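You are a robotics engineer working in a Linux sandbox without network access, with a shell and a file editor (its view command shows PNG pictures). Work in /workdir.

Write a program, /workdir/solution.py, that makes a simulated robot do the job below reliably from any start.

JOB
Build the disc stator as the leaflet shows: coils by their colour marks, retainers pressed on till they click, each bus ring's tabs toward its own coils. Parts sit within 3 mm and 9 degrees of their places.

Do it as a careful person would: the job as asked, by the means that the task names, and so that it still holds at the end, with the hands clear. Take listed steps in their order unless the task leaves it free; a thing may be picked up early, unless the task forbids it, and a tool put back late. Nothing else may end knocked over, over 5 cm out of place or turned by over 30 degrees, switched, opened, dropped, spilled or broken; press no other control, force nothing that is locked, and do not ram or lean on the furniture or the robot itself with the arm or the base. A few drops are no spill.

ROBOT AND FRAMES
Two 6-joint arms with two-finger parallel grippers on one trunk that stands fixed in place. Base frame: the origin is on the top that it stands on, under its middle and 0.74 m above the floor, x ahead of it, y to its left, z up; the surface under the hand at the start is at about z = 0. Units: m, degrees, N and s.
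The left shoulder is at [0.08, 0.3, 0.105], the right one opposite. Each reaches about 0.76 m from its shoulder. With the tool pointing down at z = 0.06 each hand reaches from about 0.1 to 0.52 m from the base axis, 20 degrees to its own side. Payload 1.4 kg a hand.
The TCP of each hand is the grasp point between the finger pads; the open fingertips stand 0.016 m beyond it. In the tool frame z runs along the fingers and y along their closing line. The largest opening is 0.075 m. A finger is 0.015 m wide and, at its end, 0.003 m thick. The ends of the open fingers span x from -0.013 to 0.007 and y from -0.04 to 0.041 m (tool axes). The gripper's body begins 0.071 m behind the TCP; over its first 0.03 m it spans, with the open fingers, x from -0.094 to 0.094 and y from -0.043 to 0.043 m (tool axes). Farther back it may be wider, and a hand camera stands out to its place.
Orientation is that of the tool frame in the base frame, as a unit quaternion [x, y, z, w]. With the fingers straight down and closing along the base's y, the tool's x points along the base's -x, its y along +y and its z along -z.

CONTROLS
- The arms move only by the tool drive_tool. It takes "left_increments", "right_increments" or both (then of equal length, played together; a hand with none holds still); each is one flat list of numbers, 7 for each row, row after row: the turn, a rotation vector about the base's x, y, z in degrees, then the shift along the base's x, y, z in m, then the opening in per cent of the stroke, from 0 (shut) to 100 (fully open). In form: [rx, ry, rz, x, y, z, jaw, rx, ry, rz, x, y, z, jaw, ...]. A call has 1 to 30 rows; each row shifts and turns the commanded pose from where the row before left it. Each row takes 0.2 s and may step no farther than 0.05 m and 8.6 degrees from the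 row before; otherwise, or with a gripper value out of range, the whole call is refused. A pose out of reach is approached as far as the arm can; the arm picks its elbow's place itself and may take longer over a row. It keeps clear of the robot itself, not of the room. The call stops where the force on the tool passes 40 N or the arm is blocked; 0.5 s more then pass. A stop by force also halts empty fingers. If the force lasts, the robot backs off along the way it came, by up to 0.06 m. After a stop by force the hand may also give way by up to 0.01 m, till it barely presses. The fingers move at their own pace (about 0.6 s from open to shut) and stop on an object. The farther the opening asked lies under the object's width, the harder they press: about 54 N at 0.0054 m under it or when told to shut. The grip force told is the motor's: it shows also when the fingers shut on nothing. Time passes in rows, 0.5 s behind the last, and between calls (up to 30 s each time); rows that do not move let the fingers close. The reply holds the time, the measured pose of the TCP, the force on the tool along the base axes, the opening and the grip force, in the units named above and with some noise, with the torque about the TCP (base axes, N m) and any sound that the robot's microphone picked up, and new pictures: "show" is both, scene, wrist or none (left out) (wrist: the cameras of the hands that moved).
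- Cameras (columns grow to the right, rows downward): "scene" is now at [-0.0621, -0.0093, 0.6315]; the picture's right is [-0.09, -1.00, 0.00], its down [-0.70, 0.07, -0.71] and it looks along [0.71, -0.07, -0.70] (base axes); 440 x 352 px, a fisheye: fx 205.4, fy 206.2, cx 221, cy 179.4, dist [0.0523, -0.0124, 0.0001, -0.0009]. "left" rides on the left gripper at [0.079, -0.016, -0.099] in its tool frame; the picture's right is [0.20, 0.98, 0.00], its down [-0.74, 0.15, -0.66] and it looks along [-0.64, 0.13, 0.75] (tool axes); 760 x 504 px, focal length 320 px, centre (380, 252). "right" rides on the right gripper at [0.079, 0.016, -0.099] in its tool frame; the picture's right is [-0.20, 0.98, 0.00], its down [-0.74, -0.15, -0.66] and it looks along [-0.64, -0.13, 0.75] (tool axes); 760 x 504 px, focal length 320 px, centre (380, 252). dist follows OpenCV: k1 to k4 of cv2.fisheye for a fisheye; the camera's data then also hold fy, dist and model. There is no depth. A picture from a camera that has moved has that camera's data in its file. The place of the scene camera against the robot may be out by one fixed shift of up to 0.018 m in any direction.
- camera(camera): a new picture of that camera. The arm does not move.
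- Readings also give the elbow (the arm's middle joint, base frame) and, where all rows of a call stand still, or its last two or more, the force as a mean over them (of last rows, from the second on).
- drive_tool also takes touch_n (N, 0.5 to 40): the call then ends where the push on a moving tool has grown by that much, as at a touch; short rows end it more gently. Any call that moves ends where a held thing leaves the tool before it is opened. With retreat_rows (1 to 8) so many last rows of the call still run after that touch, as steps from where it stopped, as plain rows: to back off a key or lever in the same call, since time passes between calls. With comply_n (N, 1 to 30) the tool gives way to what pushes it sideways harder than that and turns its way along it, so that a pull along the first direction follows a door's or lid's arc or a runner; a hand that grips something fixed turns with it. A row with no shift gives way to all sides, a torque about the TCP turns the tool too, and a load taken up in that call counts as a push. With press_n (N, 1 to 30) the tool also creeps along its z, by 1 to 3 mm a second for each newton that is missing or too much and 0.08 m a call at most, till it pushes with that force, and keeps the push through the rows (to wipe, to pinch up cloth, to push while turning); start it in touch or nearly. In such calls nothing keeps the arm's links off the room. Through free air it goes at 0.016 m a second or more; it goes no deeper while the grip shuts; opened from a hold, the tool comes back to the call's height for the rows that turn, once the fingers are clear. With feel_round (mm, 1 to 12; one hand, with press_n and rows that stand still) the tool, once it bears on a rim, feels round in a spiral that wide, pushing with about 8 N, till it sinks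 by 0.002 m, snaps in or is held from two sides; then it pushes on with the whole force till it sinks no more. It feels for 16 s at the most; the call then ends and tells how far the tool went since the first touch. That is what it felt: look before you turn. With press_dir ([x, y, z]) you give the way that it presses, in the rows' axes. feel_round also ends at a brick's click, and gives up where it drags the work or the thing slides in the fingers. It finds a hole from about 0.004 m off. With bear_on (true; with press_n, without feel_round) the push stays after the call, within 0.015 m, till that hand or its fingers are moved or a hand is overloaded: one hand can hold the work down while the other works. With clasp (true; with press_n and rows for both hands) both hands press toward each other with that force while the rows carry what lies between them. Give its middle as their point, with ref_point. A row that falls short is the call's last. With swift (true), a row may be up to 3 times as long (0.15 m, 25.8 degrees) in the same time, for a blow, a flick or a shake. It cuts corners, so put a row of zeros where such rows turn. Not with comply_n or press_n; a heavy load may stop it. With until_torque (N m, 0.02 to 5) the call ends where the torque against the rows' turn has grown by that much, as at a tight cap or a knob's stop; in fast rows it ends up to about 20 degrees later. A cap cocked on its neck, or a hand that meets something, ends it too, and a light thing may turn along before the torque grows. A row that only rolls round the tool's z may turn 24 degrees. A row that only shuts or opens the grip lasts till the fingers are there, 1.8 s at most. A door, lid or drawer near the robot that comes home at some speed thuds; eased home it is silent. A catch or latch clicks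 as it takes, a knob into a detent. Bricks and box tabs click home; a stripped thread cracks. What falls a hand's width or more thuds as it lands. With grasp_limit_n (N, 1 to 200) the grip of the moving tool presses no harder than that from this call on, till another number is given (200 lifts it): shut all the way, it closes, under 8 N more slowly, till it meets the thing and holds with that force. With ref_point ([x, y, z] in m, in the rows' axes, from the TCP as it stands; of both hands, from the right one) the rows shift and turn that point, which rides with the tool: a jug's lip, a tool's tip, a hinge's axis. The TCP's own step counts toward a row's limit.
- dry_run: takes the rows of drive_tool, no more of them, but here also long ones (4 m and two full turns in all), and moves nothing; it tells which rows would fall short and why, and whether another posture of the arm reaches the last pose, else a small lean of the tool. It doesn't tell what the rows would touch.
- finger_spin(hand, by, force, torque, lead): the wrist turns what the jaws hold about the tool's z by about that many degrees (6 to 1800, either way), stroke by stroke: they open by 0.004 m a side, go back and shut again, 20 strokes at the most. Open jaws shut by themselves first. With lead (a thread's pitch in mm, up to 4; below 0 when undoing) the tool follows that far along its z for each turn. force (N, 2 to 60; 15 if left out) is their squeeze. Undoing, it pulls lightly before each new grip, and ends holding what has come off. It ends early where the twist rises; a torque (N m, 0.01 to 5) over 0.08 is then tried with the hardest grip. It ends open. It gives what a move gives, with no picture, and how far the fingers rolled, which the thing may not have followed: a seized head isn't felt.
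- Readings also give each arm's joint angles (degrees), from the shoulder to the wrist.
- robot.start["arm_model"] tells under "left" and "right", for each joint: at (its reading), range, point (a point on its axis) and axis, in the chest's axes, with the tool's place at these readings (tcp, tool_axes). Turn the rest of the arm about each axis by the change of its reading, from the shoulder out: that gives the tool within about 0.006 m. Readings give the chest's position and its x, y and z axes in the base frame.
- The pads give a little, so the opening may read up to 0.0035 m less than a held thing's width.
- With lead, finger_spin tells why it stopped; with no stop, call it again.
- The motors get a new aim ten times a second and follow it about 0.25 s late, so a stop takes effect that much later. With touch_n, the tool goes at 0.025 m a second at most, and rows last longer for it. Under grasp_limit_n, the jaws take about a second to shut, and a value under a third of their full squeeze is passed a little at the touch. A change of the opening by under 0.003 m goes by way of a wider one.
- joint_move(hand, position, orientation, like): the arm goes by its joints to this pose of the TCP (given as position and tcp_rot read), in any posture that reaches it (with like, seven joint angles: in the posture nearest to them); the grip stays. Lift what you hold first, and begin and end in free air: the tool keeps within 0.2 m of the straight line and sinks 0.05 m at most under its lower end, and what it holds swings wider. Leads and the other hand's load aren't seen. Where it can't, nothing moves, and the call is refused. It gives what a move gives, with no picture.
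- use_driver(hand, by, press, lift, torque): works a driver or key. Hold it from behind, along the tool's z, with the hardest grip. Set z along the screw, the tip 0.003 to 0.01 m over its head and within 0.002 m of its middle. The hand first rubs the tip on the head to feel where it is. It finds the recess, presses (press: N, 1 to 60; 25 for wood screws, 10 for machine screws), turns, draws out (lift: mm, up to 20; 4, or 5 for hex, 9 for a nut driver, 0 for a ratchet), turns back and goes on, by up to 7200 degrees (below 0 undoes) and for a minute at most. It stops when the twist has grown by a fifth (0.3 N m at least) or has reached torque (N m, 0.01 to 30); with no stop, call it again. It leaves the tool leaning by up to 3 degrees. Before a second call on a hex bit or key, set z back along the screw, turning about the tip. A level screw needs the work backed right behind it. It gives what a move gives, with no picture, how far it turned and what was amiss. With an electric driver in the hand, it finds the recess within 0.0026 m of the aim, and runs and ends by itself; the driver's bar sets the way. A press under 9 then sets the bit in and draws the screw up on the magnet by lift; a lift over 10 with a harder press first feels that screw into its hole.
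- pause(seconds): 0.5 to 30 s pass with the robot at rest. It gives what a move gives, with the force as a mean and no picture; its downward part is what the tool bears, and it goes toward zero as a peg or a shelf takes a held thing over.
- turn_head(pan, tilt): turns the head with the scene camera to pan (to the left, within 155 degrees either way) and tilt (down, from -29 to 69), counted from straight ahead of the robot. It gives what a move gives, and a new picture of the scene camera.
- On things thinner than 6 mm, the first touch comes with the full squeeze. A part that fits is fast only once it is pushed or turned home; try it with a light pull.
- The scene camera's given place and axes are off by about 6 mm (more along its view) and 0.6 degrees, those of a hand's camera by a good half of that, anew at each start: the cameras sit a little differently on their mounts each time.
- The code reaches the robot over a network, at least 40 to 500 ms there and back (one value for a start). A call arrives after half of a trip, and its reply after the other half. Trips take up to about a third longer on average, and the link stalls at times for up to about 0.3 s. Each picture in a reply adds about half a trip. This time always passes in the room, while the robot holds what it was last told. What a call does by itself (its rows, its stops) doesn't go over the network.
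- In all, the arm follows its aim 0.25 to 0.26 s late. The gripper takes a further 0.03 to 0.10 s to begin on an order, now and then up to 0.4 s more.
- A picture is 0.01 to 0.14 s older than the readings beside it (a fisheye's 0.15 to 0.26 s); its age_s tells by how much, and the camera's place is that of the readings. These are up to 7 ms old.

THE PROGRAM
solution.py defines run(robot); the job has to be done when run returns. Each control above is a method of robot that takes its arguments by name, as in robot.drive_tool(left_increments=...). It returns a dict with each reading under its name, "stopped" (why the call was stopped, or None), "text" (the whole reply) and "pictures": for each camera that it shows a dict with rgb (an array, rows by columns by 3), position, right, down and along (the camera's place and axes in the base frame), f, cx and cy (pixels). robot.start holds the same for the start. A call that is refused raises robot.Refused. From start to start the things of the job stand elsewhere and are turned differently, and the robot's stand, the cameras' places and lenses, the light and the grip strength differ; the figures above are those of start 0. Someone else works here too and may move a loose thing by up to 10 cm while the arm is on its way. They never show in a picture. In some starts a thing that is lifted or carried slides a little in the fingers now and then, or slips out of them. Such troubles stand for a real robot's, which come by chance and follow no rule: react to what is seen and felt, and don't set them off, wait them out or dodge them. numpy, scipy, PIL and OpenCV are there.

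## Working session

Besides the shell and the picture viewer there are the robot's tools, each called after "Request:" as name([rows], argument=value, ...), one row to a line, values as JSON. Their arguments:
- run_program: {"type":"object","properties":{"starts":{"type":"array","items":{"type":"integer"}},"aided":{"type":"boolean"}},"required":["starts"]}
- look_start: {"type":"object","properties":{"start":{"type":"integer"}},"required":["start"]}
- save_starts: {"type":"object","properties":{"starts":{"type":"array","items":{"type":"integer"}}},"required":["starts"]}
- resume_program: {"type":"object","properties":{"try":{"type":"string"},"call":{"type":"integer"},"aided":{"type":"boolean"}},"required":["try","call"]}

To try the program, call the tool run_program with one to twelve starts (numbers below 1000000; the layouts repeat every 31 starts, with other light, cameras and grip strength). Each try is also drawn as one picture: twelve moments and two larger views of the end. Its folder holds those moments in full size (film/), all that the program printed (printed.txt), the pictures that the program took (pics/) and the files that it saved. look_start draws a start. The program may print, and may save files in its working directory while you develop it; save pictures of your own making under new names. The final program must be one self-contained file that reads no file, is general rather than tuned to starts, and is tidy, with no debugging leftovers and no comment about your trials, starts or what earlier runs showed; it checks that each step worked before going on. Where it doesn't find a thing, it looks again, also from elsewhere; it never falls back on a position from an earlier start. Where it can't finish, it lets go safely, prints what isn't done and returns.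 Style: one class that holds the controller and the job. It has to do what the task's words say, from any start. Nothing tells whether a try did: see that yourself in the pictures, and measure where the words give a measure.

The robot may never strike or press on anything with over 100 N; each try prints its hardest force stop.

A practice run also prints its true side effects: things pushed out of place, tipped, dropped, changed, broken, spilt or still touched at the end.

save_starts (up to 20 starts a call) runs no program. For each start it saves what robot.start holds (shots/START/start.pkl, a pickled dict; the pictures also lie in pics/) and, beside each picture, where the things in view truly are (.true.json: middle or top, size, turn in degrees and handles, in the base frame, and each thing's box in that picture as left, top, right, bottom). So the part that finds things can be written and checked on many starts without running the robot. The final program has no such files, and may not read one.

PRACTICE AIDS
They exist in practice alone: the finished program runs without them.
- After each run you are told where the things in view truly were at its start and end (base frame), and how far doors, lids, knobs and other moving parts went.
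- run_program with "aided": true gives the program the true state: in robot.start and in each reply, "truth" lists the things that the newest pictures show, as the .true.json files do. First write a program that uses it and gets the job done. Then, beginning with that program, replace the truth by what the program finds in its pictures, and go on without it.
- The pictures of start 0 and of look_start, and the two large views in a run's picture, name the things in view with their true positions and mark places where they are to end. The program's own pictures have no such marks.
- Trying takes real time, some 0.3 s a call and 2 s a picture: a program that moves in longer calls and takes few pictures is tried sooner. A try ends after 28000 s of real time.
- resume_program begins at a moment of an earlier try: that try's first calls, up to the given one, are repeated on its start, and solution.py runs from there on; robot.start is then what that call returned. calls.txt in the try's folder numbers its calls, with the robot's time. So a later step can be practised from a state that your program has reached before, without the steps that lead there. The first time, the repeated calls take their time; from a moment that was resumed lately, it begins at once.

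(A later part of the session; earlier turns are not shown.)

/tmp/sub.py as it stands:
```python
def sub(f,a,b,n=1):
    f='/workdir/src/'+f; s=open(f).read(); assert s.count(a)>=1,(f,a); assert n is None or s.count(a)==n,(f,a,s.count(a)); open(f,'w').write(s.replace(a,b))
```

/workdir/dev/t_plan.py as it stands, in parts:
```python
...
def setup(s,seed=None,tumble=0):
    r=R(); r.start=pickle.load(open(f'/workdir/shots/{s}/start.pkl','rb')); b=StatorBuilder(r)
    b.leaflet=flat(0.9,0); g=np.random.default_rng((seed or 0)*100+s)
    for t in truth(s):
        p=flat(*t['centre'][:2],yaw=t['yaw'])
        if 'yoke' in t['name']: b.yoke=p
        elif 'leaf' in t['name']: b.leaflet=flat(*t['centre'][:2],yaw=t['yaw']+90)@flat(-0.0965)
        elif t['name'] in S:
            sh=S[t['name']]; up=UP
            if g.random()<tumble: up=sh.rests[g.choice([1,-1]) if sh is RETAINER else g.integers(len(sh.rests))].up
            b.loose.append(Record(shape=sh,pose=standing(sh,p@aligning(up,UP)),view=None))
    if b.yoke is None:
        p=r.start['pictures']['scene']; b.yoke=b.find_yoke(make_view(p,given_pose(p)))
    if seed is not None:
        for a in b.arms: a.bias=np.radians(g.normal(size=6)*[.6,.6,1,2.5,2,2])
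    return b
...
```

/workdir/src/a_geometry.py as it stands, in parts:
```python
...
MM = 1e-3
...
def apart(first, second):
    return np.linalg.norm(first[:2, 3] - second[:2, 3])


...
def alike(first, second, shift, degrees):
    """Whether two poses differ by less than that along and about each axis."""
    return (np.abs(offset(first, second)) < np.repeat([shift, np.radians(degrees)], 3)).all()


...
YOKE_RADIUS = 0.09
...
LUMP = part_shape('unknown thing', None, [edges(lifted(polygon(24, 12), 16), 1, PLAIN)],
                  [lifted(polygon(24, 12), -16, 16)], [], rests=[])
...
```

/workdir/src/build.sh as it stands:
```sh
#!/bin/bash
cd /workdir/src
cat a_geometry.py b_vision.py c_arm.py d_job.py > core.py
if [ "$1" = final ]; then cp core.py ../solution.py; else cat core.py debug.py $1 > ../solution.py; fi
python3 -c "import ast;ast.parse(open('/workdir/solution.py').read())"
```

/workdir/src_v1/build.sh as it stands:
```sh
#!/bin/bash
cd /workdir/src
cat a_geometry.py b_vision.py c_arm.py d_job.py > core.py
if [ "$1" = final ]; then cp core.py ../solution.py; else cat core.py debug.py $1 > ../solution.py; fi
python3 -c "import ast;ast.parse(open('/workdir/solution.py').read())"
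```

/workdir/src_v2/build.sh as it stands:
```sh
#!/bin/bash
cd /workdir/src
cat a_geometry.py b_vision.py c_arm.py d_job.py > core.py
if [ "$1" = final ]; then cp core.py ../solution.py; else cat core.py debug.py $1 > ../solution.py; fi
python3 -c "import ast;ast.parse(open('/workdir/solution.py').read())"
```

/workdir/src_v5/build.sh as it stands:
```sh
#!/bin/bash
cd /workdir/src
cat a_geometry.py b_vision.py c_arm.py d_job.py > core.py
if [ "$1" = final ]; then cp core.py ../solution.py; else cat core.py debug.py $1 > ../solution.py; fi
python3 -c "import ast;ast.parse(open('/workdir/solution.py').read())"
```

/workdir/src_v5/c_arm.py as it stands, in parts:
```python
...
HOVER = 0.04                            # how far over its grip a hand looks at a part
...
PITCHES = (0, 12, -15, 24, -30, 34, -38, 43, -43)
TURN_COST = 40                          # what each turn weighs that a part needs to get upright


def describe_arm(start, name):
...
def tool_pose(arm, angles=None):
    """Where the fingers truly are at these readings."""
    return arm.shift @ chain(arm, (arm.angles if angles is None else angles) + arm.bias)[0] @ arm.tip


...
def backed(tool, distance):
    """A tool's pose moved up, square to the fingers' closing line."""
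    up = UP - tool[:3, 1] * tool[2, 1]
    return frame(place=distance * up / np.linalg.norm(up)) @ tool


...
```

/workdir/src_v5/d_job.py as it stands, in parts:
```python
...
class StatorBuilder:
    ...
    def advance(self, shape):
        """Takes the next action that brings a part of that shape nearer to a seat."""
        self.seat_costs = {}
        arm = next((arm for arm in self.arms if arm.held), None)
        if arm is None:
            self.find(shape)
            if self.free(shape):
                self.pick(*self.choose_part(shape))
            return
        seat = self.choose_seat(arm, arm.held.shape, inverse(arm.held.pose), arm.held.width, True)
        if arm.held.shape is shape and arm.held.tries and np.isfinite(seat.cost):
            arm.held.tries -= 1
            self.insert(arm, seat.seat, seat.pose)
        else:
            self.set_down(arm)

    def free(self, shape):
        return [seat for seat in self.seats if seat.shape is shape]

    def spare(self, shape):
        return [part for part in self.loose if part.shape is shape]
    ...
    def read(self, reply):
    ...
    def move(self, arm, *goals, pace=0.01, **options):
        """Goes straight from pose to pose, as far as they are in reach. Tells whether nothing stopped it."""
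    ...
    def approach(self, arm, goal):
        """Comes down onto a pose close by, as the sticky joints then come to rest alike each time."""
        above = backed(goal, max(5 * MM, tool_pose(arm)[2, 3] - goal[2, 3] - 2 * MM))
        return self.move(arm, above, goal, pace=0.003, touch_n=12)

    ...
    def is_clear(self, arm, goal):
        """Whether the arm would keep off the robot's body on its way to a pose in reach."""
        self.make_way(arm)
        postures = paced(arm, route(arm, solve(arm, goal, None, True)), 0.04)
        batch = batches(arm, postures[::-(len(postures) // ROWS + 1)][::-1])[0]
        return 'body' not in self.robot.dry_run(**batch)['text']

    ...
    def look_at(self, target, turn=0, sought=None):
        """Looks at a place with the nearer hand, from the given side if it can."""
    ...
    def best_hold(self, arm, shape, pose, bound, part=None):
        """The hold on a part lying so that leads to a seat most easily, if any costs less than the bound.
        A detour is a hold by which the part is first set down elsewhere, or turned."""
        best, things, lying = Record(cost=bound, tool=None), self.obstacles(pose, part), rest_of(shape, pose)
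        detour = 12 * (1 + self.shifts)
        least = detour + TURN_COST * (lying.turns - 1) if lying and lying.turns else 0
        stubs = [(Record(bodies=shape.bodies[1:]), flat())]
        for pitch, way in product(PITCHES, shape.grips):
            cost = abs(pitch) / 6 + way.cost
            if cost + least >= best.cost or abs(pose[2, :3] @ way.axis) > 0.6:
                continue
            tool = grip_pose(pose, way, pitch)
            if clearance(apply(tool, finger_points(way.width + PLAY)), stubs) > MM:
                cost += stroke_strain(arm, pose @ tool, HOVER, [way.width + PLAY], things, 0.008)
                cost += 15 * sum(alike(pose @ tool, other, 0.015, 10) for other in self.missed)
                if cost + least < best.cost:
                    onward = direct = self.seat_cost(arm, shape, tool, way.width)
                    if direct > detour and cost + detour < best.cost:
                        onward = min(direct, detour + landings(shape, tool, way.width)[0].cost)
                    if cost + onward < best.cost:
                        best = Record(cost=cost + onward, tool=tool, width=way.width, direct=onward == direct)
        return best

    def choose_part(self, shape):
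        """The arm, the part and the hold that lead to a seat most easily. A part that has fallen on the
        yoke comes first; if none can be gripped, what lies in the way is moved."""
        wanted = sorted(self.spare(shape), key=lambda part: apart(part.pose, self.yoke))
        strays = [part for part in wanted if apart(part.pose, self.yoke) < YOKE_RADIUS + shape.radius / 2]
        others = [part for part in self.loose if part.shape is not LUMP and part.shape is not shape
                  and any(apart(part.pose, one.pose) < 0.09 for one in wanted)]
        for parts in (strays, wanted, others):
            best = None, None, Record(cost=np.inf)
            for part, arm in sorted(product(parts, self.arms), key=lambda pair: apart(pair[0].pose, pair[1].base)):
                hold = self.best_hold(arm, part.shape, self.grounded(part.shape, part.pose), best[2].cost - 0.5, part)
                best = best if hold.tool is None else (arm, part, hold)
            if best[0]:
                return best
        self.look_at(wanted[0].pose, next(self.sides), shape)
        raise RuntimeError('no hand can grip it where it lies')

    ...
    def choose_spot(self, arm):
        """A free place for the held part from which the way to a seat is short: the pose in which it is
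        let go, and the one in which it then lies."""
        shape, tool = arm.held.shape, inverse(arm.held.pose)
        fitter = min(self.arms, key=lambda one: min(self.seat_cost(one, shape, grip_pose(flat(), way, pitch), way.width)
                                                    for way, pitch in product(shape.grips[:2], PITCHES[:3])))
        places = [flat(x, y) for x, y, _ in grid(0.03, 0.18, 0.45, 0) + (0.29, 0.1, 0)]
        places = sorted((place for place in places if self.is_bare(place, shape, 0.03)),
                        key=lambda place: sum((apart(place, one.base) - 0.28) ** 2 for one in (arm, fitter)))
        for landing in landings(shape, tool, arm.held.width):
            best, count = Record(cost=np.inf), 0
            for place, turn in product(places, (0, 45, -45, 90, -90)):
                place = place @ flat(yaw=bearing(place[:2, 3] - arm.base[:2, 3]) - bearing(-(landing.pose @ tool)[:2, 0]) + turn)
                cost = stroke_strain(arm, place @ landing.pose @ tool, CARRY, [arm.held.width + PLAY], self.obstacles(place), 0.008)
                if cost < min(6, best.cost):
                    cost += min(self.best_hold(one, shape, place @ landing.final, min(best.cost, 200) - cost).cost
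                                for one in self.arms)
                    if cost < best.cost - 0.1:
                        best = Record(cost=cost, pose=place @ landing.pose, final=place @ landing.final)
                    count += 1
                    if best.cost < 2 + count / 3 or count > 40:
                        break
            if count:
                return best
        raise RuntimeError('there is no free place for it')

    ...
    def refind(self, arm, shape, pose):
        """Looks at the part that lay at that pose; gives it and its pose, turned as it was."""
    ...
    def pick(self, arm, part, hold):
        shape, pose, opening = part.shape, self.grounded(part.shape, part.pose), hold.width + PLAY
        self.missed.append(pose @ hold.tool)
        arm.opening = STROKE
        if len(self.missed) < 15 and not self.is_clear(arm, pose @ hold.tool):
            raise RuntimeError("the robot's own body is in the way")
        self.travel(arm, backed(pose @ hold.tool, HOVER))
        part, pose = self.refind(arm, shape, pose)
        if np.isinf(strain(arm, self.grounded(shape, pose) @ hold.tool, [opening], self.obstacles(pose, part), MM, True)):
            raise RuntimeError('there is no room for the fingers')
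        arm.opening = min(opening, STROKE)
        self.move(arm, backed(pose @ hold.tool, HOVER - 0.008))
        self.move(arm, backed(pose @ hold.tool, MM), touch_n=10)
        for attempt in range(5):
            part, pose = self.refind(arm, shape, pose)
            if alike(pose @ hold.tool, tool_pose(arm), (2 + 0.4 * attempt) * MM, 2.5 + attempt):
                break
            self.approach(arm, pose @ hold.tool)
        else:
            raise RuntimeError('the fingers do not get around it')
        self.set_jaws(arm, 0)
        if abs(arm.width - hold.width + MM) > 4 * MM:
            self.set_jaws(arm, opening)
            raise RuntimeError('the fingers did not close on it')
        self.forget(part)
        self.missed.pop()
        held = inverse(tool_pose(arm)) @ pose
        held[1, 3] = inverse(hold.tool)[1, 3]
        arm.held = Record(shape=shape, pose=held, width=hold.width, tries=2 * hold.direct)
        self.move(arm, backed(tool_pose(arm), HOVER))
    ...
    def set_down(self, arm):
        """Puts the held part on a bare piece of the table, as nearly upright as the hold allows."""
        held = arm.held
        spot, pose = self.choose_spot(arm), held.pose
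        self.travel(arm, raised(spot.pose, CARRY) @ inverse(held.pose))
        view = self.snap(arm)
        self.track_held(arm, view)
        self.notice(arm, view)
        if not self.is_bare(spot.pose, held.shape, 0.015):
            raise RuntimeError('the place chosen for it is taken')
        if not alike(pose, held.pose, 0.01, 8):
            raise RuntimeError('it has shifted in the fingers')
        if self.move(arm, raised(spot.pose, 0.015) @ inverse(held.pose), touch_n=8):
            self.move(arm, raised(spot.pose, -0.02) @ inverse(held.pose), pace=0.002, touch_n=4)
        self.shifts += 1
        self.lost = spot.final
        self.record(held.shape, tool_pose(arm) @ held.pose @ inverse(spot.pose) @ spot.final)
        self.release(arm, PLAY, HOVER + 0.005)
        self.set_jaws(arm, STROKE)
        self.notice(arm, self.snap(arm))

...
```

```bash
cd /workdir/src; python3 - <<'E'
exec(open('/tmp/sub.py').read())
sub('d_job.py','''        else:
            self.set_down(arm)

    def free''','''        else:
            self.set_down(arm)
            if self.shifts > 1:
                self.look_at(self.yoke, next(self.sides))

    def free''')
sub('d_job.py','''        """Whether the arm would keep off the robot's body on its way to a pose in reach."""''','''        """Whether the arm would keep off the robot's body and the parked arm on its way to a pose in reach."""''')
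sub('d_job.py',"return 'body' not in self.robot.dry_run(**batch)['text']","return 'would meet' not in self.robot.dry_run(**batch)['text']")
sub('d_job.py','''                    if cost + onward < best.cost:
                        best = Record(cost=cost + onward, tool''','''                    if part and cost + onward < best.cost and not self.is_clear(arm, pose @ tool):
                        cost += LAST_RESORT
                    if cost + onward < best.cost:
                        best = Record(cost=cost + onward, tool''')
sub('c_arm.py','''get upright
''','''get upright
LAST_RESORT = 150                       # what a hold weighs at which the arm may have to stop short of the robot
''')
sub('d_job.py','''        strays = [part for part in wanted if apart(part.pose, self.yoke) < YOKE_RADIUS + shape.radius / 2]
        others = [part for part in self.loose if part.shape is not LUMP and part.shape is not shape
                  and any(apart(part.pose, one.pose) < 0.09 for one in wanted)]
''','''        named = [part for part in self.loose if part.shape is not LUMP]
        strays = [part for part in named if apart(part.pose, self.yoke) < YOKE_RADIUS + part.shape.radius / 2]
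        others = [part for part in named if part.shape is not shape and any(apart(part.pose, one.pose) < 0.09 for one in wanted)]
''')
sub('d_job.py','''                    if cost < best.cost - 0.1:
''','''                    if cost < best.cost - 0.1 and self.is_clear(arm, place @ landing.pose @ tool):
''')
sub('d_job.py','''            if count:
                return best''','''            if np.isfinite(best.cost):
                return best''')
sub('d_job.py','''        if len(self.missed) < 15 and not self.is_clear(arm, pose @ hold.tool):
            raise RuntimeError("the robot's own body is in the way")
''','')
sub('d_job.py','''        for attempt in range(5):
            part, pose = self.refind(arm, shape, pose)
            if alike(pose @ hold.tool, tool_pose(arm), (2 + 0.4 * attempt) * MM, 2.5 + attempt):
                break
            self.approach(arm, pose @ hold.tool)
        else:
            raise RuntimeError('the fingers do not get around it')
''','''        for attempt in range(5):
            part, pose = self.refind(arm, shape, pose)
            if alike(pose @ hold.tool, tool_pose(arm), (2 + 0.4 * attempt) * MM, 2.5 + attempt):
                break
            if attempt == 4 or self.reply[f'{arm.name}_ft_force'][2] > 15:
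                self.move(arm, backed(tool_pose(arm), HOVER))
                raise RuntimeError('the fingers do not get around it')
            self.approach(arm, pose @ hold.tool)
''')
sub('d_job.py','''                raise RuntimeError('it has shifted in the fingers')
            if (np.linalg''','''                raise RuntimeError('the hand cannot bring it onto that seat as it is held')
            if (np.linalg''')
E
./build.sh; cd ..; sed -i 's/b.leaflet=flat(0.9,0);/b.leaflet=flat(0.9,0); b.is_clear=lambda *a:True;/' dev/t_plan.py; (python3 dev/t_plan.py 1 0 "range(31)" > /tmp/p1.txt 2>&1 &) ; timeout 550 python3 dev/t_plan.py 2 0.3 "range(0,31,3)" > /tmp/p2.txt 2>&1; cat /tmp/p1.txt /tmp/p2.txt
```

```text
0 l l(13)>l l -l l l l r r r24 r24 r12 r-15(8) l12  8s worst 1.2
1 l l24 l l l l l l l r12 r r24 r24 r-15(9) r12(9)  12s worst 3.0
2 l l(12)>l l l-15(17)>l l -r l r l l r24 r12 r[3] l24(11)  10s worst 1.6
3 l l-15(9) l l12 l -l l r l l l24 r24 r-15(9) l24  9s worst 2.1
4 l l(12)>l l l12 l l l l r r l r24 r12 r[3] r12  6s worst 0.9
5 l l l l-38(26)>l l -r l l r l12 r24 r12 r[4] r12(9)[3]  10s worst 2.2
6 l l12(16)>l l l-15(17)>l l -r r l r l l r12 r l  7s worst 1.2
7 l -l l l l(13)>l l l l l l l-15 r(12)>l r(12)>l l12  12s worst 2.3
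8 l l l l l l(12)>l r r l l l r r12 r[4] r12  8s worst 1.4
9 l l-15(9) l l l l l l r r l-15 r24 r12 r-15(19)>l r12  10s worst 1.4
10 l l l l l l(18)>l l l l l l r24 r12 r[4] r12  9s worst 2.1
11 l l(12)>l l l12 l l l l l r12 l-15 r24 r24 r-15(11)[4] l  12s worst 2.8
12 l l(18)>l l l l l l l l l r12 r24(9)[3] r43(30)>l r(12)>l r24  12s worst 2.2
13 l l(12)>l l l43(31)>l l l12 l l l l l l l-15 r(13)>l l  5s worst 0.8
14 l l l l-15 l l(18)>l l l l r12 r r24 r12 r24(10) r12  12s worst 2.4
15 l l l l l -r l l r l-15 r24 r12 r[4] r12  8s worst 1.8
16 l l l l l l(12)>l l l l l l -r(12)>l r(12)>l l-15(9)  9s worst 2.3
17 l l24 l l12 l -l l l l l l r24 r24(13) l12  12s worst 2.7
18 l l l l l -l l r r r12 r12 r12 r[3] r12  5s worst 0.8
19 l l l l l l l l r12 l-15 r24 l24 r12 r-15(9) r12[3]  13s worst 2.7
20 l l(12)>l l -l l l l l l l l-15 r(12)>l r(12)>l r(14)>l  13s worst 2.8
21 l l l12 -l l l l l r r r24 r12 r-15(8) r12  7s worst 1.2
22 l l l l l l l l l l r r r24(17) r12(10)[4] r12  10s worst 2.9
23 l l l l12 l l l l l l l r12 r24(8) r-15(12)[5] l  10s worst 2.4
24 l l -l l l l l l l l-15 r24 r-15(10)[3] l24  9s worst 2.1
25 l l l l-15 l l(13)>l l l r r l-15 r24 r12 r[4] r12  8s worst 1.4
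26 l l24(26)>l l l24 l l(14)>l l l r r r12 r24 r12 r[3] l  8s worst 1.6
27 l l l l l l(12)>l l l l l r12 r24 r12 r(8)[5] r12(8)  11s worst 2.4
28 l l l l12(24)>l l l l l r r l r12 r12 r(8)[4] r12  9s worst 1.4
29 l l12(16)>l l l l l r r r l l r12 r12 r r(13)[5]  6s worst 1.0
0 l l(13)>l l -l l(94)>l-38(83)>l-38(58)>l l r r r-30(30)>l r(52)>l43(40)>l r43(67)>l43(40)>l r12 r(8)[4] l12  35s worst 7.5
3 l l-15(9) l l12 l(58)>l34(46)>l -l l r r-38(28)>l r(52)>l43(40)>l r43(67)>l43(40)>l r24 r-15(10)[4] l24  32s worst 7.4
6 l l12 l l-15(17)>l l -l l l l r r43(28)>l r12 r[4] l  7s worst 1.6
9 l l(94)>l-38(83)>r34(58)>r l l l24(68)>l34(46)>l l(94)>l-38(83)>r34(58)>l12 l r r r12 l-15 l43(67)>l-38(40)>l r12 r-15(19)>l r12  49s worst 8.7
12 l-15(15) l24(68)>l34(46)>l l l-38(34)>l l l34(34)>l l l l r12 r24(8) r43(67)>l43(40)>l r43(30)>l r(12)>l r24  30s worst 8.7
15 l l l21(29)>l l-38(71)>r34(46)>r12 l -r l r r12 l-15 r43(67)>r34(41)>l r12 r[4] r12  29s worst 7.2
18 l l l l(58)>l-38(46)>l l -r l l r r12 r12 r12 r[4] r12  12s worst 4.5
21 l l l12 -l l-30(36)>l l l r12 r12 r(53)>l43(40)>l r43(67)>r34(41)>l r12 r-15(9) r12[3]  25s worst 7.3
24 l l -l34(34)>l l(94)>l-38(83)>l-38(58)>l l l l-15 r-38(29)>l r-30(32)>l r(52)>l43(40)>l r24 r-15(9) l24  23s worst 6.6
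27 l l l l(58)>l-38(46)>l l l-38(71)>l-38(46)>l l l l l r12 r43(67)>r34(41)>l r12 r[4] r12  31s worst 7.0
30 l l21(29)>l l l l -l r r r12 r24 r43(67)>l43(40)>l r12 r[4] r12  14s worst 6.2
```

```bash
cd /workdir/src; ./build.sh exp_f.py
```

```text
(no output)
```

Request:
run_program(starts=[7,3,12,23,5,26], aided=true)

```text
start 7: the program ran to its end; ended at 1070 s after 743 calls; force stops 0; side effects: none; picture: runs/028_start7/film.png
truly, at the start (base frame, m): red coil middle [0.362, 0.365, 0.016], turned 157.0 degrees; yellow coil middle [0.197, 0.341, 0.016], turned -24.0 degrees; blue coil middle [0.229, 0.555, 0.016], turned -32.0 degrees; blue coil middle [0.455, 0.373, 0.016], turned -41.0 degrees; yellow coil middle [0.312, 0.448, 0.016], turned -98.0 degrees; red bus ring middle [0.401, -0.163, 0.004], turned -64.0 degrees; yellow bus ring middle [0.457, -0.3, 0.004], turned -162.0 degrees; blue bus ring middle [0.111, -0.173, 0.004], turned -58.0 degrees; coil retainer middle [0.22, 0.033, 0.006], turned 116.0 degrees; coil retainer middle [0.166, -0.088, 0.006], turned -97.0 degrees; coil retainer middle [0.441, 0.061, 0.006], turned 175.0 degrees; coil retainer middle [0.296, -0.013, 0.006], turned 147.0 degrees; coil retainer middle [0.348, 0.034, 0.006], turned -169.0 degrees; coil retainer middle [0.387, -0.079, 0.006], turned -122.0 degrees; stator yoke middle [0.32, 0.18, 0.034], turned -90.0 degrees; leaflet middle [0.641, 0.168, 0.133], turned -90.0 degrees
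truly, at the end (base frame, m): red coil middle [0.32, 0.231, 0.026], turned 90.0 degrees; yellow coil middle [0.276, 0.205, 0.026], turned 150.0 degrees; blue coil middle [0.276, 0.155, 0.026], turned -150.0 degrees; blue coil middle [0.364, 0.205, 0.026], turned 30.0 degrees; red coil middle [0.321, 0.129, 0.026], turned -90.0 degrees; yellow coil middle [0.364, 0.155, 0.026], turned -30.0 degrees; red bus ring middle [0.32, 0.18, 0.041], turned 90.0 degrees; yellow bus ring middle [0.32, 0.18, 0.049], turned -30.0 degrees; blue bus ring middle [0.32, 0.18, 0.057], turned -151.0 degrees; coil retainer middle [0.364, 0.206, 0.04], turned -123.0 degrees; coil retainer middle [0.276, 0.206, 0.04], turned -40.0 degrees; coil retainer middle [0.364, 0.155, 0.04], turned 20.0 degrees; coil retainer middle [0.276, 0.155, 0.04], turned 89.0 degrees; coil retainer middle [0.32, 0.231, 0.04], turned -75.0 degrees; coil retainer middle [0.32, 0.129, 0.04], turned 146.0 degrees; stator yoke middle [0.32, 0.18, 0.034], turned -90.0 degrees
#537 Planning afresh for a retainer: it has shifted in the fingers.
#743 The stator is built.
#743 cpu 90 real 815

start 3: the program ran to its end; ended at 1606 s after 801 calls; force stops 0; side effects: none; picture: runs/028_start3/film.png
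truly, at the start (base frame, m): red coil middle [0.313, 0.279, 0.016], turned 73.0 degrees; yellow coil middle [0.324, 0.415, 0.016], turned -52.0 degrees; blue coil middle [0.469, 0.191, 0.016], turned 92.0 degrees; red coil middle [0.446, 0.397, 0.016], turned 50.0 degrees; yellow coil middle [0.507, 0.471, 0.016], turned -116.0 degrees; red bus ring middle [0.394, -0.226, 0.004], turned -136.0 degrees; yellow bus ring middle [0.263, -0.39, 0.004], turned -26.0 degrees; blue bus ring middle [0.175, -0.23, 0.004], turned 97.0 degrees; coil retainer middle [0.18, -0.025, 0.006], turned 5.0 degrees; coil retainer middle [0.208, -0.14, 0.006], turned 127.0 degrees; coil retainer middle [0.249, -0.013, 0.006], turned -167.0 degrees; coil retainer middle [0.34, -0.07, 0.006], turned -123.0 degrees; coil retainer middle [0.396, -0.048, 0.006], turned 176.0 degrees; coil retainer middle [0.367, -0.152, 0.006], turned 95.0 degrees; stator yoke middle [0.32, 0.13, 0.034], turned -90.0 degrees; leaflet middle [0.645, 0.195, 0.133], turned -89.0 degrees
truly, at the end (base frame, m): red coil middle [0.321, 0.181, 0.026], turned 90.0 degrees; yellow coil middle [0.276, 0.155, 0.026], turned 150.0 degrees; blue coil middle [0.275, 0.104, 0.026], turned -150.0 degrees; blue coil middle [0.364, 0.155, 0.026], turned 30.0 degrees; red coil middle [0.32, 0.079, 0.026], turned -89.0 degrees; yellow coil middle [0.364, 0.105, 0.026], turned -30.0 degrees; red bus ring middle [0.32, 0.13, 0.041], turned -90.0 degrees; yellow bus ring middle [0.32, 0.13, 0.049], turned -30.0 degrees; blue bus ring middle [0.32, 0.13, 0.057], turned -150.0 degrees; coil retainer middle [0.32, 0.181, 0.04], turned -118.0 degrees; coil retainer middle [0.364, 0.104, 0.04], turned 167.0 degrees; coil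 retainer middle [0.276, 0.155, 0.04], turned -174.0 degrees; coil retainer middle [0.364, 0.155, 0.04], turned -64.0 degrees; coil retainer middle [0.32, 0.079, 0.04], turned 21.0 degrees; coil retainer middle [0.276, 0.104, 0.04], turned -174.0 degrees; stator yoke middle [0.32, 0.13, 0.034], turned -90.0 degrees
#205 Planning afresh for a yellow coil: it slipped out of the fingers.
#377 Planning afresh for a retainer: it is no longer as it lay.
#386 Planning afresh for a retainer: there is no room for the fingers.
#397 Planning afresh for a retainer: it is no longer as it lay.
#403 Planning afresh for a retainer: it is no longer as it lay.
#474 Planning afresh for a retainer: it is no longer as it lay.
#512 Planning afresh for a retainer: it is no longer as it lay.
#661 Planning afresh for a retainer: it has shifted in the fingers.
#664 Planning afresh for a retainer: it has shifted in the fingers.
#801 The stator is built.
#801 cpu 145 real 1073

start 12: the program ran to its end; ended at 1502 s after 869 calls; force stops 0; side effects: none; picture: runs/028_start12/film.png
truly, at the start (base frame, m): red coil middle [0.154, 0.195, 0.016], turned 20.0 degrees; yellow coil middle [0.342, 0.285, 0.016], turned 85.0 degrees; blue coil middle [0.334, 0.519, 0.016], turned -140.0 degrees; blue coil middle [0.449, 0.322, 0.016], turned 0.0 degrees; red coil middle [0.385, 0.414, 0.016], turned 145.0 degrees; yellow coil middle [0.446, 0.502, 0.016], turned 6.0 degrees; red bus ring middle [0.616, -0.147, 0.004], turned 116.0 degrees; yellow bus ring middle [0.436, -0.247, 0.004], turned -173.0 degrees; blue bus ring middle [0.245, -0.223, 0.004], turned -18.0 degrees; coil retainer middle [0.169, 0.066, 0.006], turned 67.0 degrees; coil retainer middle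 [0.264, -0.147, 0.006], turned -153.0 degrees; coil retainer middle [0.455, 0.108, 0.006], turned -43.0 degrees; coil retainer middle [0.299, -0.068, 0.006], turned 88.0 degrees; coil retainer middle [0.383, -0.033, 0.006], turned 49.0 degrees; coil retainer middle [0.438, -0.147, 0.006], turned 5.0 degrees; stator yoke middle [0.32, 0.13, 0.034], turned -90.0 degrees
truly, at the end (base frame, m): red coil middle [0.321, 0.079, 0.026], turned -90.0 degrees; yellow coil middle [0.276, 0.156, 0.026], turned 150.0 degrees; blue coil middle [0.364, 0.155, 0.026], turned 30.0 degrees; blue coil middle [0.276, 0.105, 0.026], turned -150.0 degrees; red coil middle [0.321, 0.181, 0.026], turned 90.0 degrees; yellow coil middle [0.364, 0.104, 0.026], turned -30.0 degrees; red bus ring middle [0.32, 0.13, 0.041], turned -90.0 degrees; yellow bus ring middle [0.32, 0.13, 0.049], turned -30.0 degrees; blue bus ring middle [0.32, 0.13, 0.057], turned 30.0 degrees; coil retainer middle [0.32, 0.181, 0.04], turned -117.0 degrees; coil retainer middle [0.364, 0.156, 0.04], turned 23.0 degrees; coil retainer middle [0.276, 0.156, 0.04], turned 47.0 degrees; coil retainer middle [0.364, 0.105, 0.04], turned -68.0 degrees; coil retainer middle [0.276, 0.105, 0.04], turned 30.0 degrees; coil retainer middle [0.32, 0.079, 0.04], turned -12.0 degrees; stator yoke middle [0.32, 0.13, 0.034], turned -90.0 degrees
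#283 Planning afresh for a retainer: it is no longer as it lay.
#383 Planning afresh for a retainer: it is no longer as it lay.
#606 Planning afresh for a retainer: it has shifted in the fingers.
#609 Planning afresh for a retainer: it has shifted in the fingers.
#869 The stator is built.
#869 cpu 151 real 1111

start 23: the program ran to its end; ended at 812 s after 576 calls; force stops 0; side effects: none; picture: runs/028_start23/film.png
truly, at the start (base frame, m): red coil middle [0.258, 0.32, 0.016], turned 166.0 degrees; yellow coil middle [0.295, 0.453, 0.016], turned 130.0 degrees; blue coil middle [0.298, 0.615, 0.016], turned 47.0 degrees; blue coil middle [0.349, 0.357, 0.016], turned -145.0 degrees; red coil middle [0.438, 0.431, 0.016], turned 38.0 degrees; yellow coil middle [0.477, 0.525, 0.016], turned -44.0 degrees; red bus ring middle [0.405, -0.131, 0.004], turned -28.0 degrees; yellow bus ring middle [0.33, -0.262, 0.004], turned 37.0 degrees; blue bus ring middle [0.132, -0.093, 0.004], turned -155.0 degrees; coil retainer middle [0.157, 0.048, 0.006], turned 75.0 degrees; coil retainer middle [0.205, -0.031, 0.006], turned -155.0 degrees; coil retainer middle [0.278, 0.007, 0.006], turned -45.0 degrees; coil retainer middle [0.26, -0.084, 0.006], turned -172.0 degrees; coil retainer middle [0.347, 0.043, 0.006], turned -4.0 degrees; coil retainer middle [0.429, -0.05, 0.006], turned 92.0 degrees; stator yoke middle [0.27, 0.18, 0.034], turned -90.0 degrees
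truly, at the end (base frame, m): red coil middle [0.271, 0.231, 0.026], turned 90.0 degrees; yellow coil middle [0.226, 0.206, 0.026], turned 150.0 degrees; blue coil middle [0.315, 0.206, 0.026], turned 30.0 degrees; blue coil middle [0.226, 0.154, 0.026], turned -149.0 degrees; red coil middle [0.271, 0.129, 0.026], turned -90.0 degrees; yellow coil middle [0.314, 0.155, 0.026], turned -29.0 degrees; red bus ring middle [0.27, 0.18, 0.041], turned 90.0 degrees; yellow bus ring middle [0.27, 0.18, 0.049], turned 150.0 degrees; blue bus ring middle [0.27, 0.18, 0.057], turned -150.0 degrees; coil retainer middle [0.27, 0.231, 0.04], turned -103.0 degrees; coil retainer middle [0.226, 0.154, 0.04], turned 145.0 degrees; coil retainer middle [0.27, 0.129, 0.04], turned -164.0 degrees; coil retainer middle [0.226, 0.205, 0.04], turned -106.0 degrees; coil retainer middle [0.314, 0.154, 0.04], turned 37.0 degrees; coil retainer middle [0.314, 0.205, 0.04], turned -163.0 degrees; stator yoke middle [0.27, 0.18, 0.034], turned -90.0 degrees
#576 The stator is built.
#576 cpu 77 real 642

start 5: the program ran to its end; ended at 1363 s after 1001 calls; force stops 0; side effects: none; picture: runs/028_start5/film.png
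truly, at the start (base frame, m): red coil middle [0.287, 0.267, 0.016], turned 101.0 degrees; yellow coil middle [0.165, 0.292, 0.016], turned -55.0 degrees; blue coil middle [0.4, 0.26, 0.016], turned 68.0 degrees; red coil middle [0.483, 0.348, 0.016], turned -85.0 degrees; yellow coil middle [0.42, 0.479, 0.016], turned 3.0 degrees; red bus ring middle [0.418, -0.234, 0.004], turned -8.0 degrees; yellow bus ring middle [0.374, -0.352, 0.004], turned 46.0 degrees; blue bus ring middle [0.197, -0.261, 0.004], turned -12.0 degrees; coil retainer middle [0.222, -0.133, 0.006], turned -179.0 degrees; coil retainer middle [0.164, -0.069, 0.006], turned -150.0 degrees; coil retainer middle [0.372, -0.077, 0.006], turned -155.0 degrees; coil retainer middle [0.327, -0.225, 0.006], turned -116.0 degrees; coil retainer middle [0.446, 0.044, 0.006], turned -85.0 degrees; coil retainer middle [0.502, -0.108, 0.006], turned -122.0 degrees; stator yoke middle [0.32, 0.08, 0.034], turned -90.0 degrees; leaflet middle [0.642, 0.182, 0.133], turned -94.0 degrees
truly, at the end (base frame, m): red coil middle [0.32, 0.029, 0.026], turned -90.0 degrees; yellow coil middle [0.364, 0.054, 0.026], turned -30.0 degrees; blue coil middle [0.276, 0.054, 0.026], turned -150.0 degrees; blue coil middle [0.365, 0.105, 0.026], turned 30.0 degrees; red coil middle [0.321, 0.131, 0.026], turned 90.0 degrees; yellow coil middle [0.276, 0.105, 0.026], turned 150.0 degrees; red bus ring middle [0.32, 0.08, 0.041], turned 90.0 degrees; blue bus ring middle [0.32, 0.08, 0.057], turned 31.0 degrees; coil retainer middle [0.364, 0.054, 0.04], turned -172.0 degrees; coil retainer middle [0.32, 0.029, 0.04], turned -64.0 degrees; coil retainer middle [0.276, 0.054, 0.04], turned 131.0 degrees; coil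 retainer middle [0.364, 0.105, 0.04], turned 59.0 degrees; coil retainer middle [0.32, 0.131, 0.04], turned -55.0 degrees; coil retainer middle [0.276, 0.105, 0.04], turned -88.0 degrees; stator yoke middle [0.32, 0.08, 0.034], turned -90.0 degrees
#193 Planning afresh for a red coil: it slipped out of the fingers.
#357 Planning afresh for a blue coil: the fingers do not get around it.
#393 Planning afresh for a blue coil: it slipped out of the fingers.
#425 Planning afresh for a retainer: it is no longer as it lay.
#557 Planning afresh for a retainer: it has shifted in the fingers.
#604 Planning afresh for a retainer: it is no longer as it lay.
#650 Planning afresh for a retainer: it has shifted in the fingers.
#656 Planning afresh for a retainer: it slipped out of the fingers.
#670 Planning afresh for a retainer: it is no longer as it lay.
#673 Planning afresh for a retainer: it is no longer as it lay.
#682 Planning afresh for a retainer: it is no longer as it lay.
#687 Planning afresh for a retainer: it is no longer as it lay.
#698 Planning afresh for a retainer: it is no longer as it lay.
#702 Planning afresh for a retainer: it is no longer as it lay.
#710 Planning afresh for a retainer: it is no longer as it lay.
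#714 Planning afresh for a retainer: it is no longer as it lay.
#724 Planning afresh for a retainer: it is no longer as it lay.
#728 Planning afresh for a retainer: it is no longer as it lay.
#1001 The stator is built.
#1001 cpu 159 real 1064

start 26: the program ran to its end; ended at 1043 s after 652 calls; force stops 0; side effects: none; picture: runs/028_start26/film.png
truly, at the start (base frame, m): red coil middle [0.248, 0.28, 0.016], turned -44.0 degrees; yellow coil middle [0.365, 0.278, 0.016], turned -47.0 degrees; blue coil middle [0.364, 0.368, 0.016], turned 122.0 degrees; blue coil middle [0.469, 0.14, 0.016], turned 117.0 degrees; red coil middle [0.56, 0.385, 0.016], turned 21.0 degrees; yellow coil middle [0.538, 0.474, 0.016], turned 74.0 degrees; red bus ring middle [0.374, -0.228, 0.004], turned -166.0 degrees; yellow bus ring middle [0.368, -0.35, 0.004], turned -19.0 degrees; blue bus ring middle [0.184, -0.082, 0.004], turned -93.0 degrees; coil retainer middle [0.181, 0.023, 0.006], turned -148.0 degrees; coil retainer middle [0.26, -0.079, 0.006], turned 171.0 degrees; coil retainer middle [0.486, -0.025, 0.006], turned 7.0 degrees; coil retainer middle [0.337, -0.115, 0.006], turned -178.0 degrees; coil retainer middle [0.389, -0.075, 0.006], turned 41.0 degrees; coil retainer middle [0.463, -0.105, 0.006], turned 172.0 degrees; stator yoke middle [0.32, 0.08, 0.034], turned -90.0 degrees
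truly, at the end (base frame, m): red coil middle [0.321, 0.131, 0.026], turned 90.0 degrees; yellow coil middle [0.276, 0.105, 0.026], turned 150.0 degrees; blue coil middle [0.364, 0.105, 0.026], turned 30.0 degrees; blue coil middle [0.276, 0.055, 0.026], turned -150.0 degrees; red coil middle [0.321, 0.029, 0.026], turned -90.0 degrees; yellow coil middle [0.364, 0.054, 0.026], turned -30.0 degrees; red bus ring middle [0.32, 0.08, 0.041], turned -90.0 degrees; yellow bus ring middle [0.32, 0.08, 0.049], turned -30.0 degrees; blue bus ring middle [0.32, 0.08, 0.057], turned 30.0 degrees; coil retainer middle [0.32, 0.029, 0.04], turned 114.0 degrees; coil retainer middle [0.32, 0.131, 0.04], turned -176.0 degrees; coil retainer middle [0.364, 0.055, 0.04], turned 20.0 degrees; coil retainer middle [0.364, 0.106, 0.04], turned 25.0 degrees; coil retainer middle [0.276, 0.055, 0.04], turned 41.0 degrees; coil retainer middle [0.276, 0.106, 0.04], turned -142.0 degrees; stator yoke middle [0.32, 0.08, 0.034], turned -90.0 degrees
#527 Planning afresh for a retainer: it is no longer as it lay.
#531 Planning afresh for a retainer: it is no longer as it lay.
#652 The stator is built.
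#652 cpu 81 real 749
```

```bash
cd /workdir; n=$(grep -n "^#6[2-4][0-9].*choose" runs/028_start5/dbg.txt | head -1 | cut -d: -f1); tail -n +$n runs/028_start5/dbg.txt | grep -v DRY | cut -c1-230 | head -120
```

```text
#637 t=888.2 choose left retainer [ 232.3 -110.1   12.2  143.4   89.6] pitch 43 w 0.028 cost 40.3 cpu 0.3
  #639 refind [ 241.1 -108.1   15.8  -35.7   90.5] tool [ 225.  -102.    67.6  138.8  137. ] cpu 1.0
  #642 refind [ 241.  -108.1   16.3  -38.8   90.8] tool [ 233.9 -101.    30.8  135.7  136. ] cpu 0.1
  #644 refind [ 239.  -109.3   16.4  -68.    90.4] tool [ 231.6 -101.1   27.   137.2  136.3] cpu 0.1
  #647 held [-0.46 -0.48 -1.85  3.46 -1.22 -0.3 ] 0.77 51 w 0.0268 
#647 set down
  spot [290.  460.    9.3 -57.1  15. ] -> [290.  460.    5.9 -57.2   0. ] pitch -31 cost 1.0 cpu 0.6
  #650 held [-10.72   3.95 -14.51   1.63  57.8   -3.06] 0.55 37 w 0.0276 
Planning afresh for a retainer: it has shifted in the fingers.
#650 set down
  spot [290.  460.   13.9  30.2  90. ] -> [290.  460.   13.9  30.2  90. ] pitch -14 cost 40.2 cpu 4.7
  #655 {} F [0.9, 1.4, 1.1] z 0.0977 w 0.0 stopped in row 1 (left hand): the held thing left the tool; the commanded pose is now the measured one
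Planning afresh for a retainer: it slipped out of the fingers.
#656 look [286.7 466.6  95.  -55.  149.8] 0 retainer
  #659 notice cpu 1.3 +retainer[257.4 484.5  13.3   4.9 178.5]
#665 t=922.1 choose left retainer [257.4 484.5  13.3   4.9 178.5] pitch 43 w 0.028 cost 79.3 cpu 0.7
  #667 refind [257.8 487.2   4.9   5.2 179.4] tool [246.  490.5  58.5 154.8 136.7] cpu 0.1
    #670 notice cpu 0.1 +retainer[256.  486.8   6.5   5.1   2. ]
Planning afresh for a retainer: it is no longer as it lay.
#671 t=931.7 choose left retainer [256.  486.8   6.5   5.1   2. ] pitch 1 w 0.028 cost 1.0 cpu 0.1
    #673 notice cpu 0.1 +retainer[258.1 486.3   6.1   5.2 177.8]
Planning afresh for a retainer: it is no longer as it lay.
#677 t=937.5 choose left retainer [258.1 486.3   6.1   5.2 177.8] pitch 45 w 0.028 cost 79.3 cpu 0.8
  #679 refind [257.2 486.4   5.9   5.3 178.2] tool [264.9 476.3  57.6 -54.9 137.5] cpu 0.1
    #682 notice cpu 1.0 +retainer[257.8 484.8   7.6   5.2   0.5]
Planning afresh for a retainer: it is no longer as it lay.
#684 t=945.4 choose left retainer [257.8 484.8   7.6   5.2   0.5] pitch 1 w 0.028 cost 1.0 cpu 0.1
    #687 notice cpu 0.1 +retainer[257.6 487.5   7.2   6.1 179.8]
Planning afresh for a retainer: it is no longer as it lay.
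#693 t=954.3 choose left retainer [257.6 487.5   7.2   6.1 179.8] pitch 43 w 0.028 cost 79.3 cpu 0.8
  #695 refind [258.9 487.8   5.3   6.  179.4] tool [ 248.   488.    57.4 -174.2  137.3] cpu 0.1
    #698 notice cpu 0.1 +retainer[256.9 486.1   6.9   6.    1.5]
Planning afresh for a retainer: it is no longer as it lay.
#700 t=962.5 choose left retainer [256.9 486.1   6.9   6.    1.5] pitch 1 w 0.028 cost 1.0 cpu 0.1
    #702 notice cpu 0.1 +retainer[258.2 486.2   6.1   6.1 177.9]
Planning afresh for a retainer: it is no longer as it lay.
#705 t=968.3 choose left retainer [258.2 486.2   6.1   6.1 177.9] pitch 44 w 0.028 cost 79.3 cpu 0.8
  #707 refind [257.9 487.2   5.6   6.  178.4] tool [259.3 475.7  55.5 -83.5 137.3] cpu 0.1
    #710 notice cpu 1.0 +retainer[257.1 485.2   7.3   5.8   0.9]
Planning afresh for a retainer: it is no longer as it lay.
#712 t=975.9 choose left retainer [257.1 485.2   7.3   5.8   0.9] pitch -0 w 0.028 cost 1.0 cpu 0.2
    #714 notice cpu 0.1 +retainer[257.4 487.4   7.3   5.3 179.7]
Planning afresh for a retainer: it is no longer as it lay.
#719 t=982.6 choose left retainer [257.4 487.4   7.3   5.3 179.7] pitch 43 w 0.028 cost 79.3 cpu 0.9
  #721 refind [257.6 488.    5.5   5.3 179.6] tool [ 247.7  481.8   56.9 -145.5  136.8] cpu 0.1
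    #724 notice cpu 0.1 +retainer[256.7 486.5   7.4   5.3   1.1]
Planning afresh for a retainer: it is no longer as it lay.
#726 t=990.9 choose left retainer [256.7 486.5   7.4   5.3   1.1] pitch 1 w 0.028 cost 1.0 cpu 0.2
    #728 notice cpu 0.7 +retainer[259.1 486.3   7.    5.8 178.7]
Planning afresh for a retainer: it is no longer as it lay.
#732 t=996.7 choose left retainer [259.1 486.3   7.    5.8 178.7] pitch 43 w 0.028 cost 79.3 cpu 0.7
  #734 refind [257.9 486.6   6.3   6.  178.9] tool [ 256.6  477.4   58.7 -113.4  136.9] cpu 0.1
  #737 refind [256.5 485.6   7.4   6.  178.8] tool [ 252.7  476.7   19.2 -115.   137.7] cpu 1.0
  #740 held [ 0.04  0.11 -0.06  0.13  0.09  0.01] 0.80 60 w 0.027 
#740 set down
  spot [ 290.   460.    14.4 -142.3   94. ] -> [ 290.   460.    13.9 -144.6   90. ] pitch -43 cost 44.3 cpu 7.7
  #744 held [-0.25  0.06  0.46  1.17  0.48  0.01] 0.97 72 w 0.0269 
  #746 {'touch_n': 4} F [-0.2, 1.2, -0.3] z 0.0228 w 0.0269 stopped in row 8 (left hand): TOUCH
#750 look [319.3  77.8  -4.1  89.4   0.5] -80 None
#757 t=1038.4 choose left retainer [ 295.8  462.8   14.5 -145.4   89.6] pitch -38 w 0.028 cost 52.3 cpu 0.2
  #760 refind [ 295.3  462.2   15.7 -145.3   89.7] tool [289.9 469.8  66.1 -56.  142.9] cpu 0.1
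  #763 refind [ 294.8  462.6   16.6 -144.9   90.2] tool [290.1 470.9  29.3 -54.9 142. ] cpu 0.1
  #766 held [-0.08  0.12 -0.39 -0.29 -0.31  0.  ] 0.84 48 w 0.0266 
#766 set down
  spot [290.  460.    9.3  95.5  15. ] -> [290.  460.    5.9  94.7   0. ] pitch 37 cost 1.0 cpu 0.8
  #769 held [ 0.09 -0.03  0.31  0.17  0.16  0.03] 0.77 44 w 0.0266 
  #771 {'touch_n': 4} F [-0.7, -0.8, 2.3] z 0.0228 w 0.0266 stopped in row 11 (left hand): TOUCH
#775 look [322.9  80.    0.6  90.5   0.3] 0 None
#779 t=1074.5 choose left retainer [293.5 463.7   5.9  95.    0.8] pitch 0 w 0.028 cost 1.0 cpu 0.1
  #781 refind [294.  462.9   6.4  95.1   1.1] tool [ 290.6  463.7   60.3 -174.8  179.5] cpu 0.1
  #784 refind [293.8 462.9   6.3  96.1   0.5] tool [ 292.9  462.4   23.2 -175.3  178.8] cpu 0.1
  #786 refind [293.2 462.8   6.3  97.1   0.1] tool [ 290.7  462.3   19.6 -174.1  179.1] cpu 0.1
  #789 held [ 0.22 -0.51 -0.06  0.26 -0.02  0.  ] 1.00 69 w 0.0272 
#789 insert left seat [-25.6 -44.3  40.2 -30.    0. ] held [ -0.3   2.9  12.7  89.1 179.1]
  #791 held [ 0.05 -0.16 -0.04 -0.21 -0.14  0.  ] 0.87 60 w 0.0272 
     #791 yoke [322.   80.9   0.4  90.7   0.1] 0.83 461/1.00 54 ERR [-0.02  0.56 20.87 -0.05  0.03 -0.2 ]  cpu 0.1
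  #793 held [ 0.1  -0.02 -0.18  0.1  -0.26  0.  ] 0.89 62 w 0.0272 
     #793 yoke [322.1  81.5   0.2  90.8   0.1] 0.81 434/1.00 48 ERR [-0.08 -0.86 10.95 -0.06 -0.24 -0.19]  cpu 0.1
  #795 held [ 0.   -0.08 -0.09 -0.03 -0.13 -0.  ] 0.96 67 w 0.0272 
     #795 yoke [322.1  81.3   0.3  90.8   0.2] 0.79 415/1.00 44 ERR [ 0.06 -0.92  8.13 -0.13 -0.38 -0.09]  cpu 0.1
  #797 held [-0.05 -0.05 -0.02 -0.12 -0.06  0.  ] 0.88 61 w 0.0272 
     #797 yoke [321.8  81.2   0.6  90.7   0.2] 0.82 438/1.00 47 ERR [ 1.29  0.14  9.    0.03 -0.05  0.3 ]  cpu 0.0
  #799 held [ 0.02 -0.07 -0.11 -0.04 -0.05  0.  ] 0.90 62 w 0.0272 
     #799 yoke [321.3  80.6   0.4  90.6   0.2] 0.81 432/1.00 46 ERR [ 1.23 -0.33 10.17 -0.11 -0.08  0.29]  cpu 0.1
  #801 held [ 0.   -0.03 -0.03 -0.06 -0.05 -0.  ] 0.93 64 w 0.0272 
     #801 yoke [321.3  80.6   0.6  90.6   0.2] 0.81 433/1.00 48 ERR [ 0.12  0.44  8.97 -0.02 -0.15  0.09]  cpu 0.1
  #802 {'touch_n': 6} F [-2.0, 1.9, -3.3] z 0.0514 w 0.0272 heard: snap | stopped in row 7 (left hand): TOUCH
  #805 CHECK -0.01 0.97 89 [ 0.1  -0.12 -0.01 -0.29 -0.55  0.13] clicked
  #805 press home
    #808 {'touch_n': 8} F [-1.2, 1.5, 0.7] z 0.0631 w 0.0002 stopped in row 8 (left hand): TOUCH
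  #811 CHECK 0.16 0.96 89 [ 0.01  0.03  0.16  0.17 -0.71  0.01] clicked
Fitted a retainer.
#817 t=1117.2 choose right retainer [ 439.1 -289.7    3.9   -2.6  179.7] pitch 43 w 0.028 cost 67.3 cpu 0.5
  #819 refind [ 437.4 -290.5    3.6   -2.6  179.4] tool [ 429.9 -281.9   58.8  147.8  137.3] cpu 0.2
  #822 refind [ 435.6 -288.6    5.1   -2.4  178.5] tool [ 429.1 -284.7   15.8  147.2  136.4] cpu 0.2
  #824 refind [ 435.5 -288.6    5.2   -2.4  178.4] tool [ 426.3 -283.6   17.5  147.7  138.1] cpu 0.2
  #827 held [ 0.01  0.05 -0.6   0.   -0.32 -0.01] 0.89 66 w 0.0268 
#827 set down
  spot [ 230.  -110.    14.3   41.6   94. ] -> [ 230.  -110.    13.9   48.5   90. ] pitch -42 cost 31.8 cpu 7.5
  #834 held [ 0.01 -0.    0.38 -0.78  1.31  0.  ] 0.96 72 w 0.0268 
     #834 yoke [317.7  78.4  -6.   89.7   1.3] 0.21 82/0.80 346/1.00 104 ERR [-210.83   33.84   46.63  -80.67   56.32   35.68]  cpu 0.3
  #836 {'touch_n': 4} F [-0.8, -0.1, 0.0] z 0.0292 w 0.0268 stopped in row 11 (right hand): TOUCH
#845 t=1157.3 choose left retainer [ 232.4 -109.7   12.7   48.6   89.8] pitch 43 w 0.028 cost 40.2 cpu 0.3
  #847 refind [ 240.9 -108.    16.1   48.3   90.3] tool [ 223.4 -101.2   66.5  138.3  136.8] cpu 1.1
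  #850 refind [ 240.9 -107.4   16.5   48.1   90.6] tool [ 233.5 -100.8   29.4  139.2  136.8] cpu 0.1
  #853 held [ 0.31 -0.32 -0.26  0.12  0.17  0.01] 0.77 57 w 0.027 
#853 set down
  spot [290.  460.    9.3 -86.3  15. ] -> [290.  460.    5.9 -85.4   0. ] pitch -32 cost 1.0 cpu 0.5
  #856 held [ 0.83  0.46  0.02 -0.31  0.17  0.17] 0.76 60 w 0.027 
  #858 {'touch_n': 4} F [0.1, -0.2, 0.2] z 0.0233 w 0.027 stopped in row 13 (left hand): TOUCH
#862 look [319.   77.9  -4.8  89.5   1. ] 80 None
#866 t=1192.3 choose left retainer [293.  458.    9.7 -85.3   0.6] pitch -1 w 0.028 cost 1.0 cpu 0.1
  #868 refind [293.7 459.3   6.6 -85.    0.9] tool [ 292.4  458.4   59.4 -174.8  179.6] cpu 0.1
  #871 refind [293.9 458.9   6.1 -84.3   0.6] tool [ 292.6  458.6   22.2 -175.5  179. ] cpu 0.1
  #873 refind [293.5 459.4   6.2 -83.4   0.5] tool [ 292.1  458.3   19.9 -174.5  178.9] cpu 0.1
  #876 held [-0.38  0.39 -0.12 -0.44  0.14  0.01] 1.00 67 w 0.0266 
#876 insert left seat [  25.6  -44.3   40.2 -150.     0. ] held [  0.4  -1.5  13.  -90.8 179.2]
  #878 held [ 0.04  0.15 -0.09  0.05 -0.02  0.  ] 0.99 66 w 0.0266 
     #878 yoke [322.   81.   -0.   90.7   0. ] 0.84 508/1.00 56 ERR [-0.05 -2.48 22.58 -0.12 -0.16 -0.1 ]  cpu 0.1
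  #880 held [ 0.03  0.07 -0.12  0.07 -0.01  0.  ] 0.96 64 w 0.0266 
```

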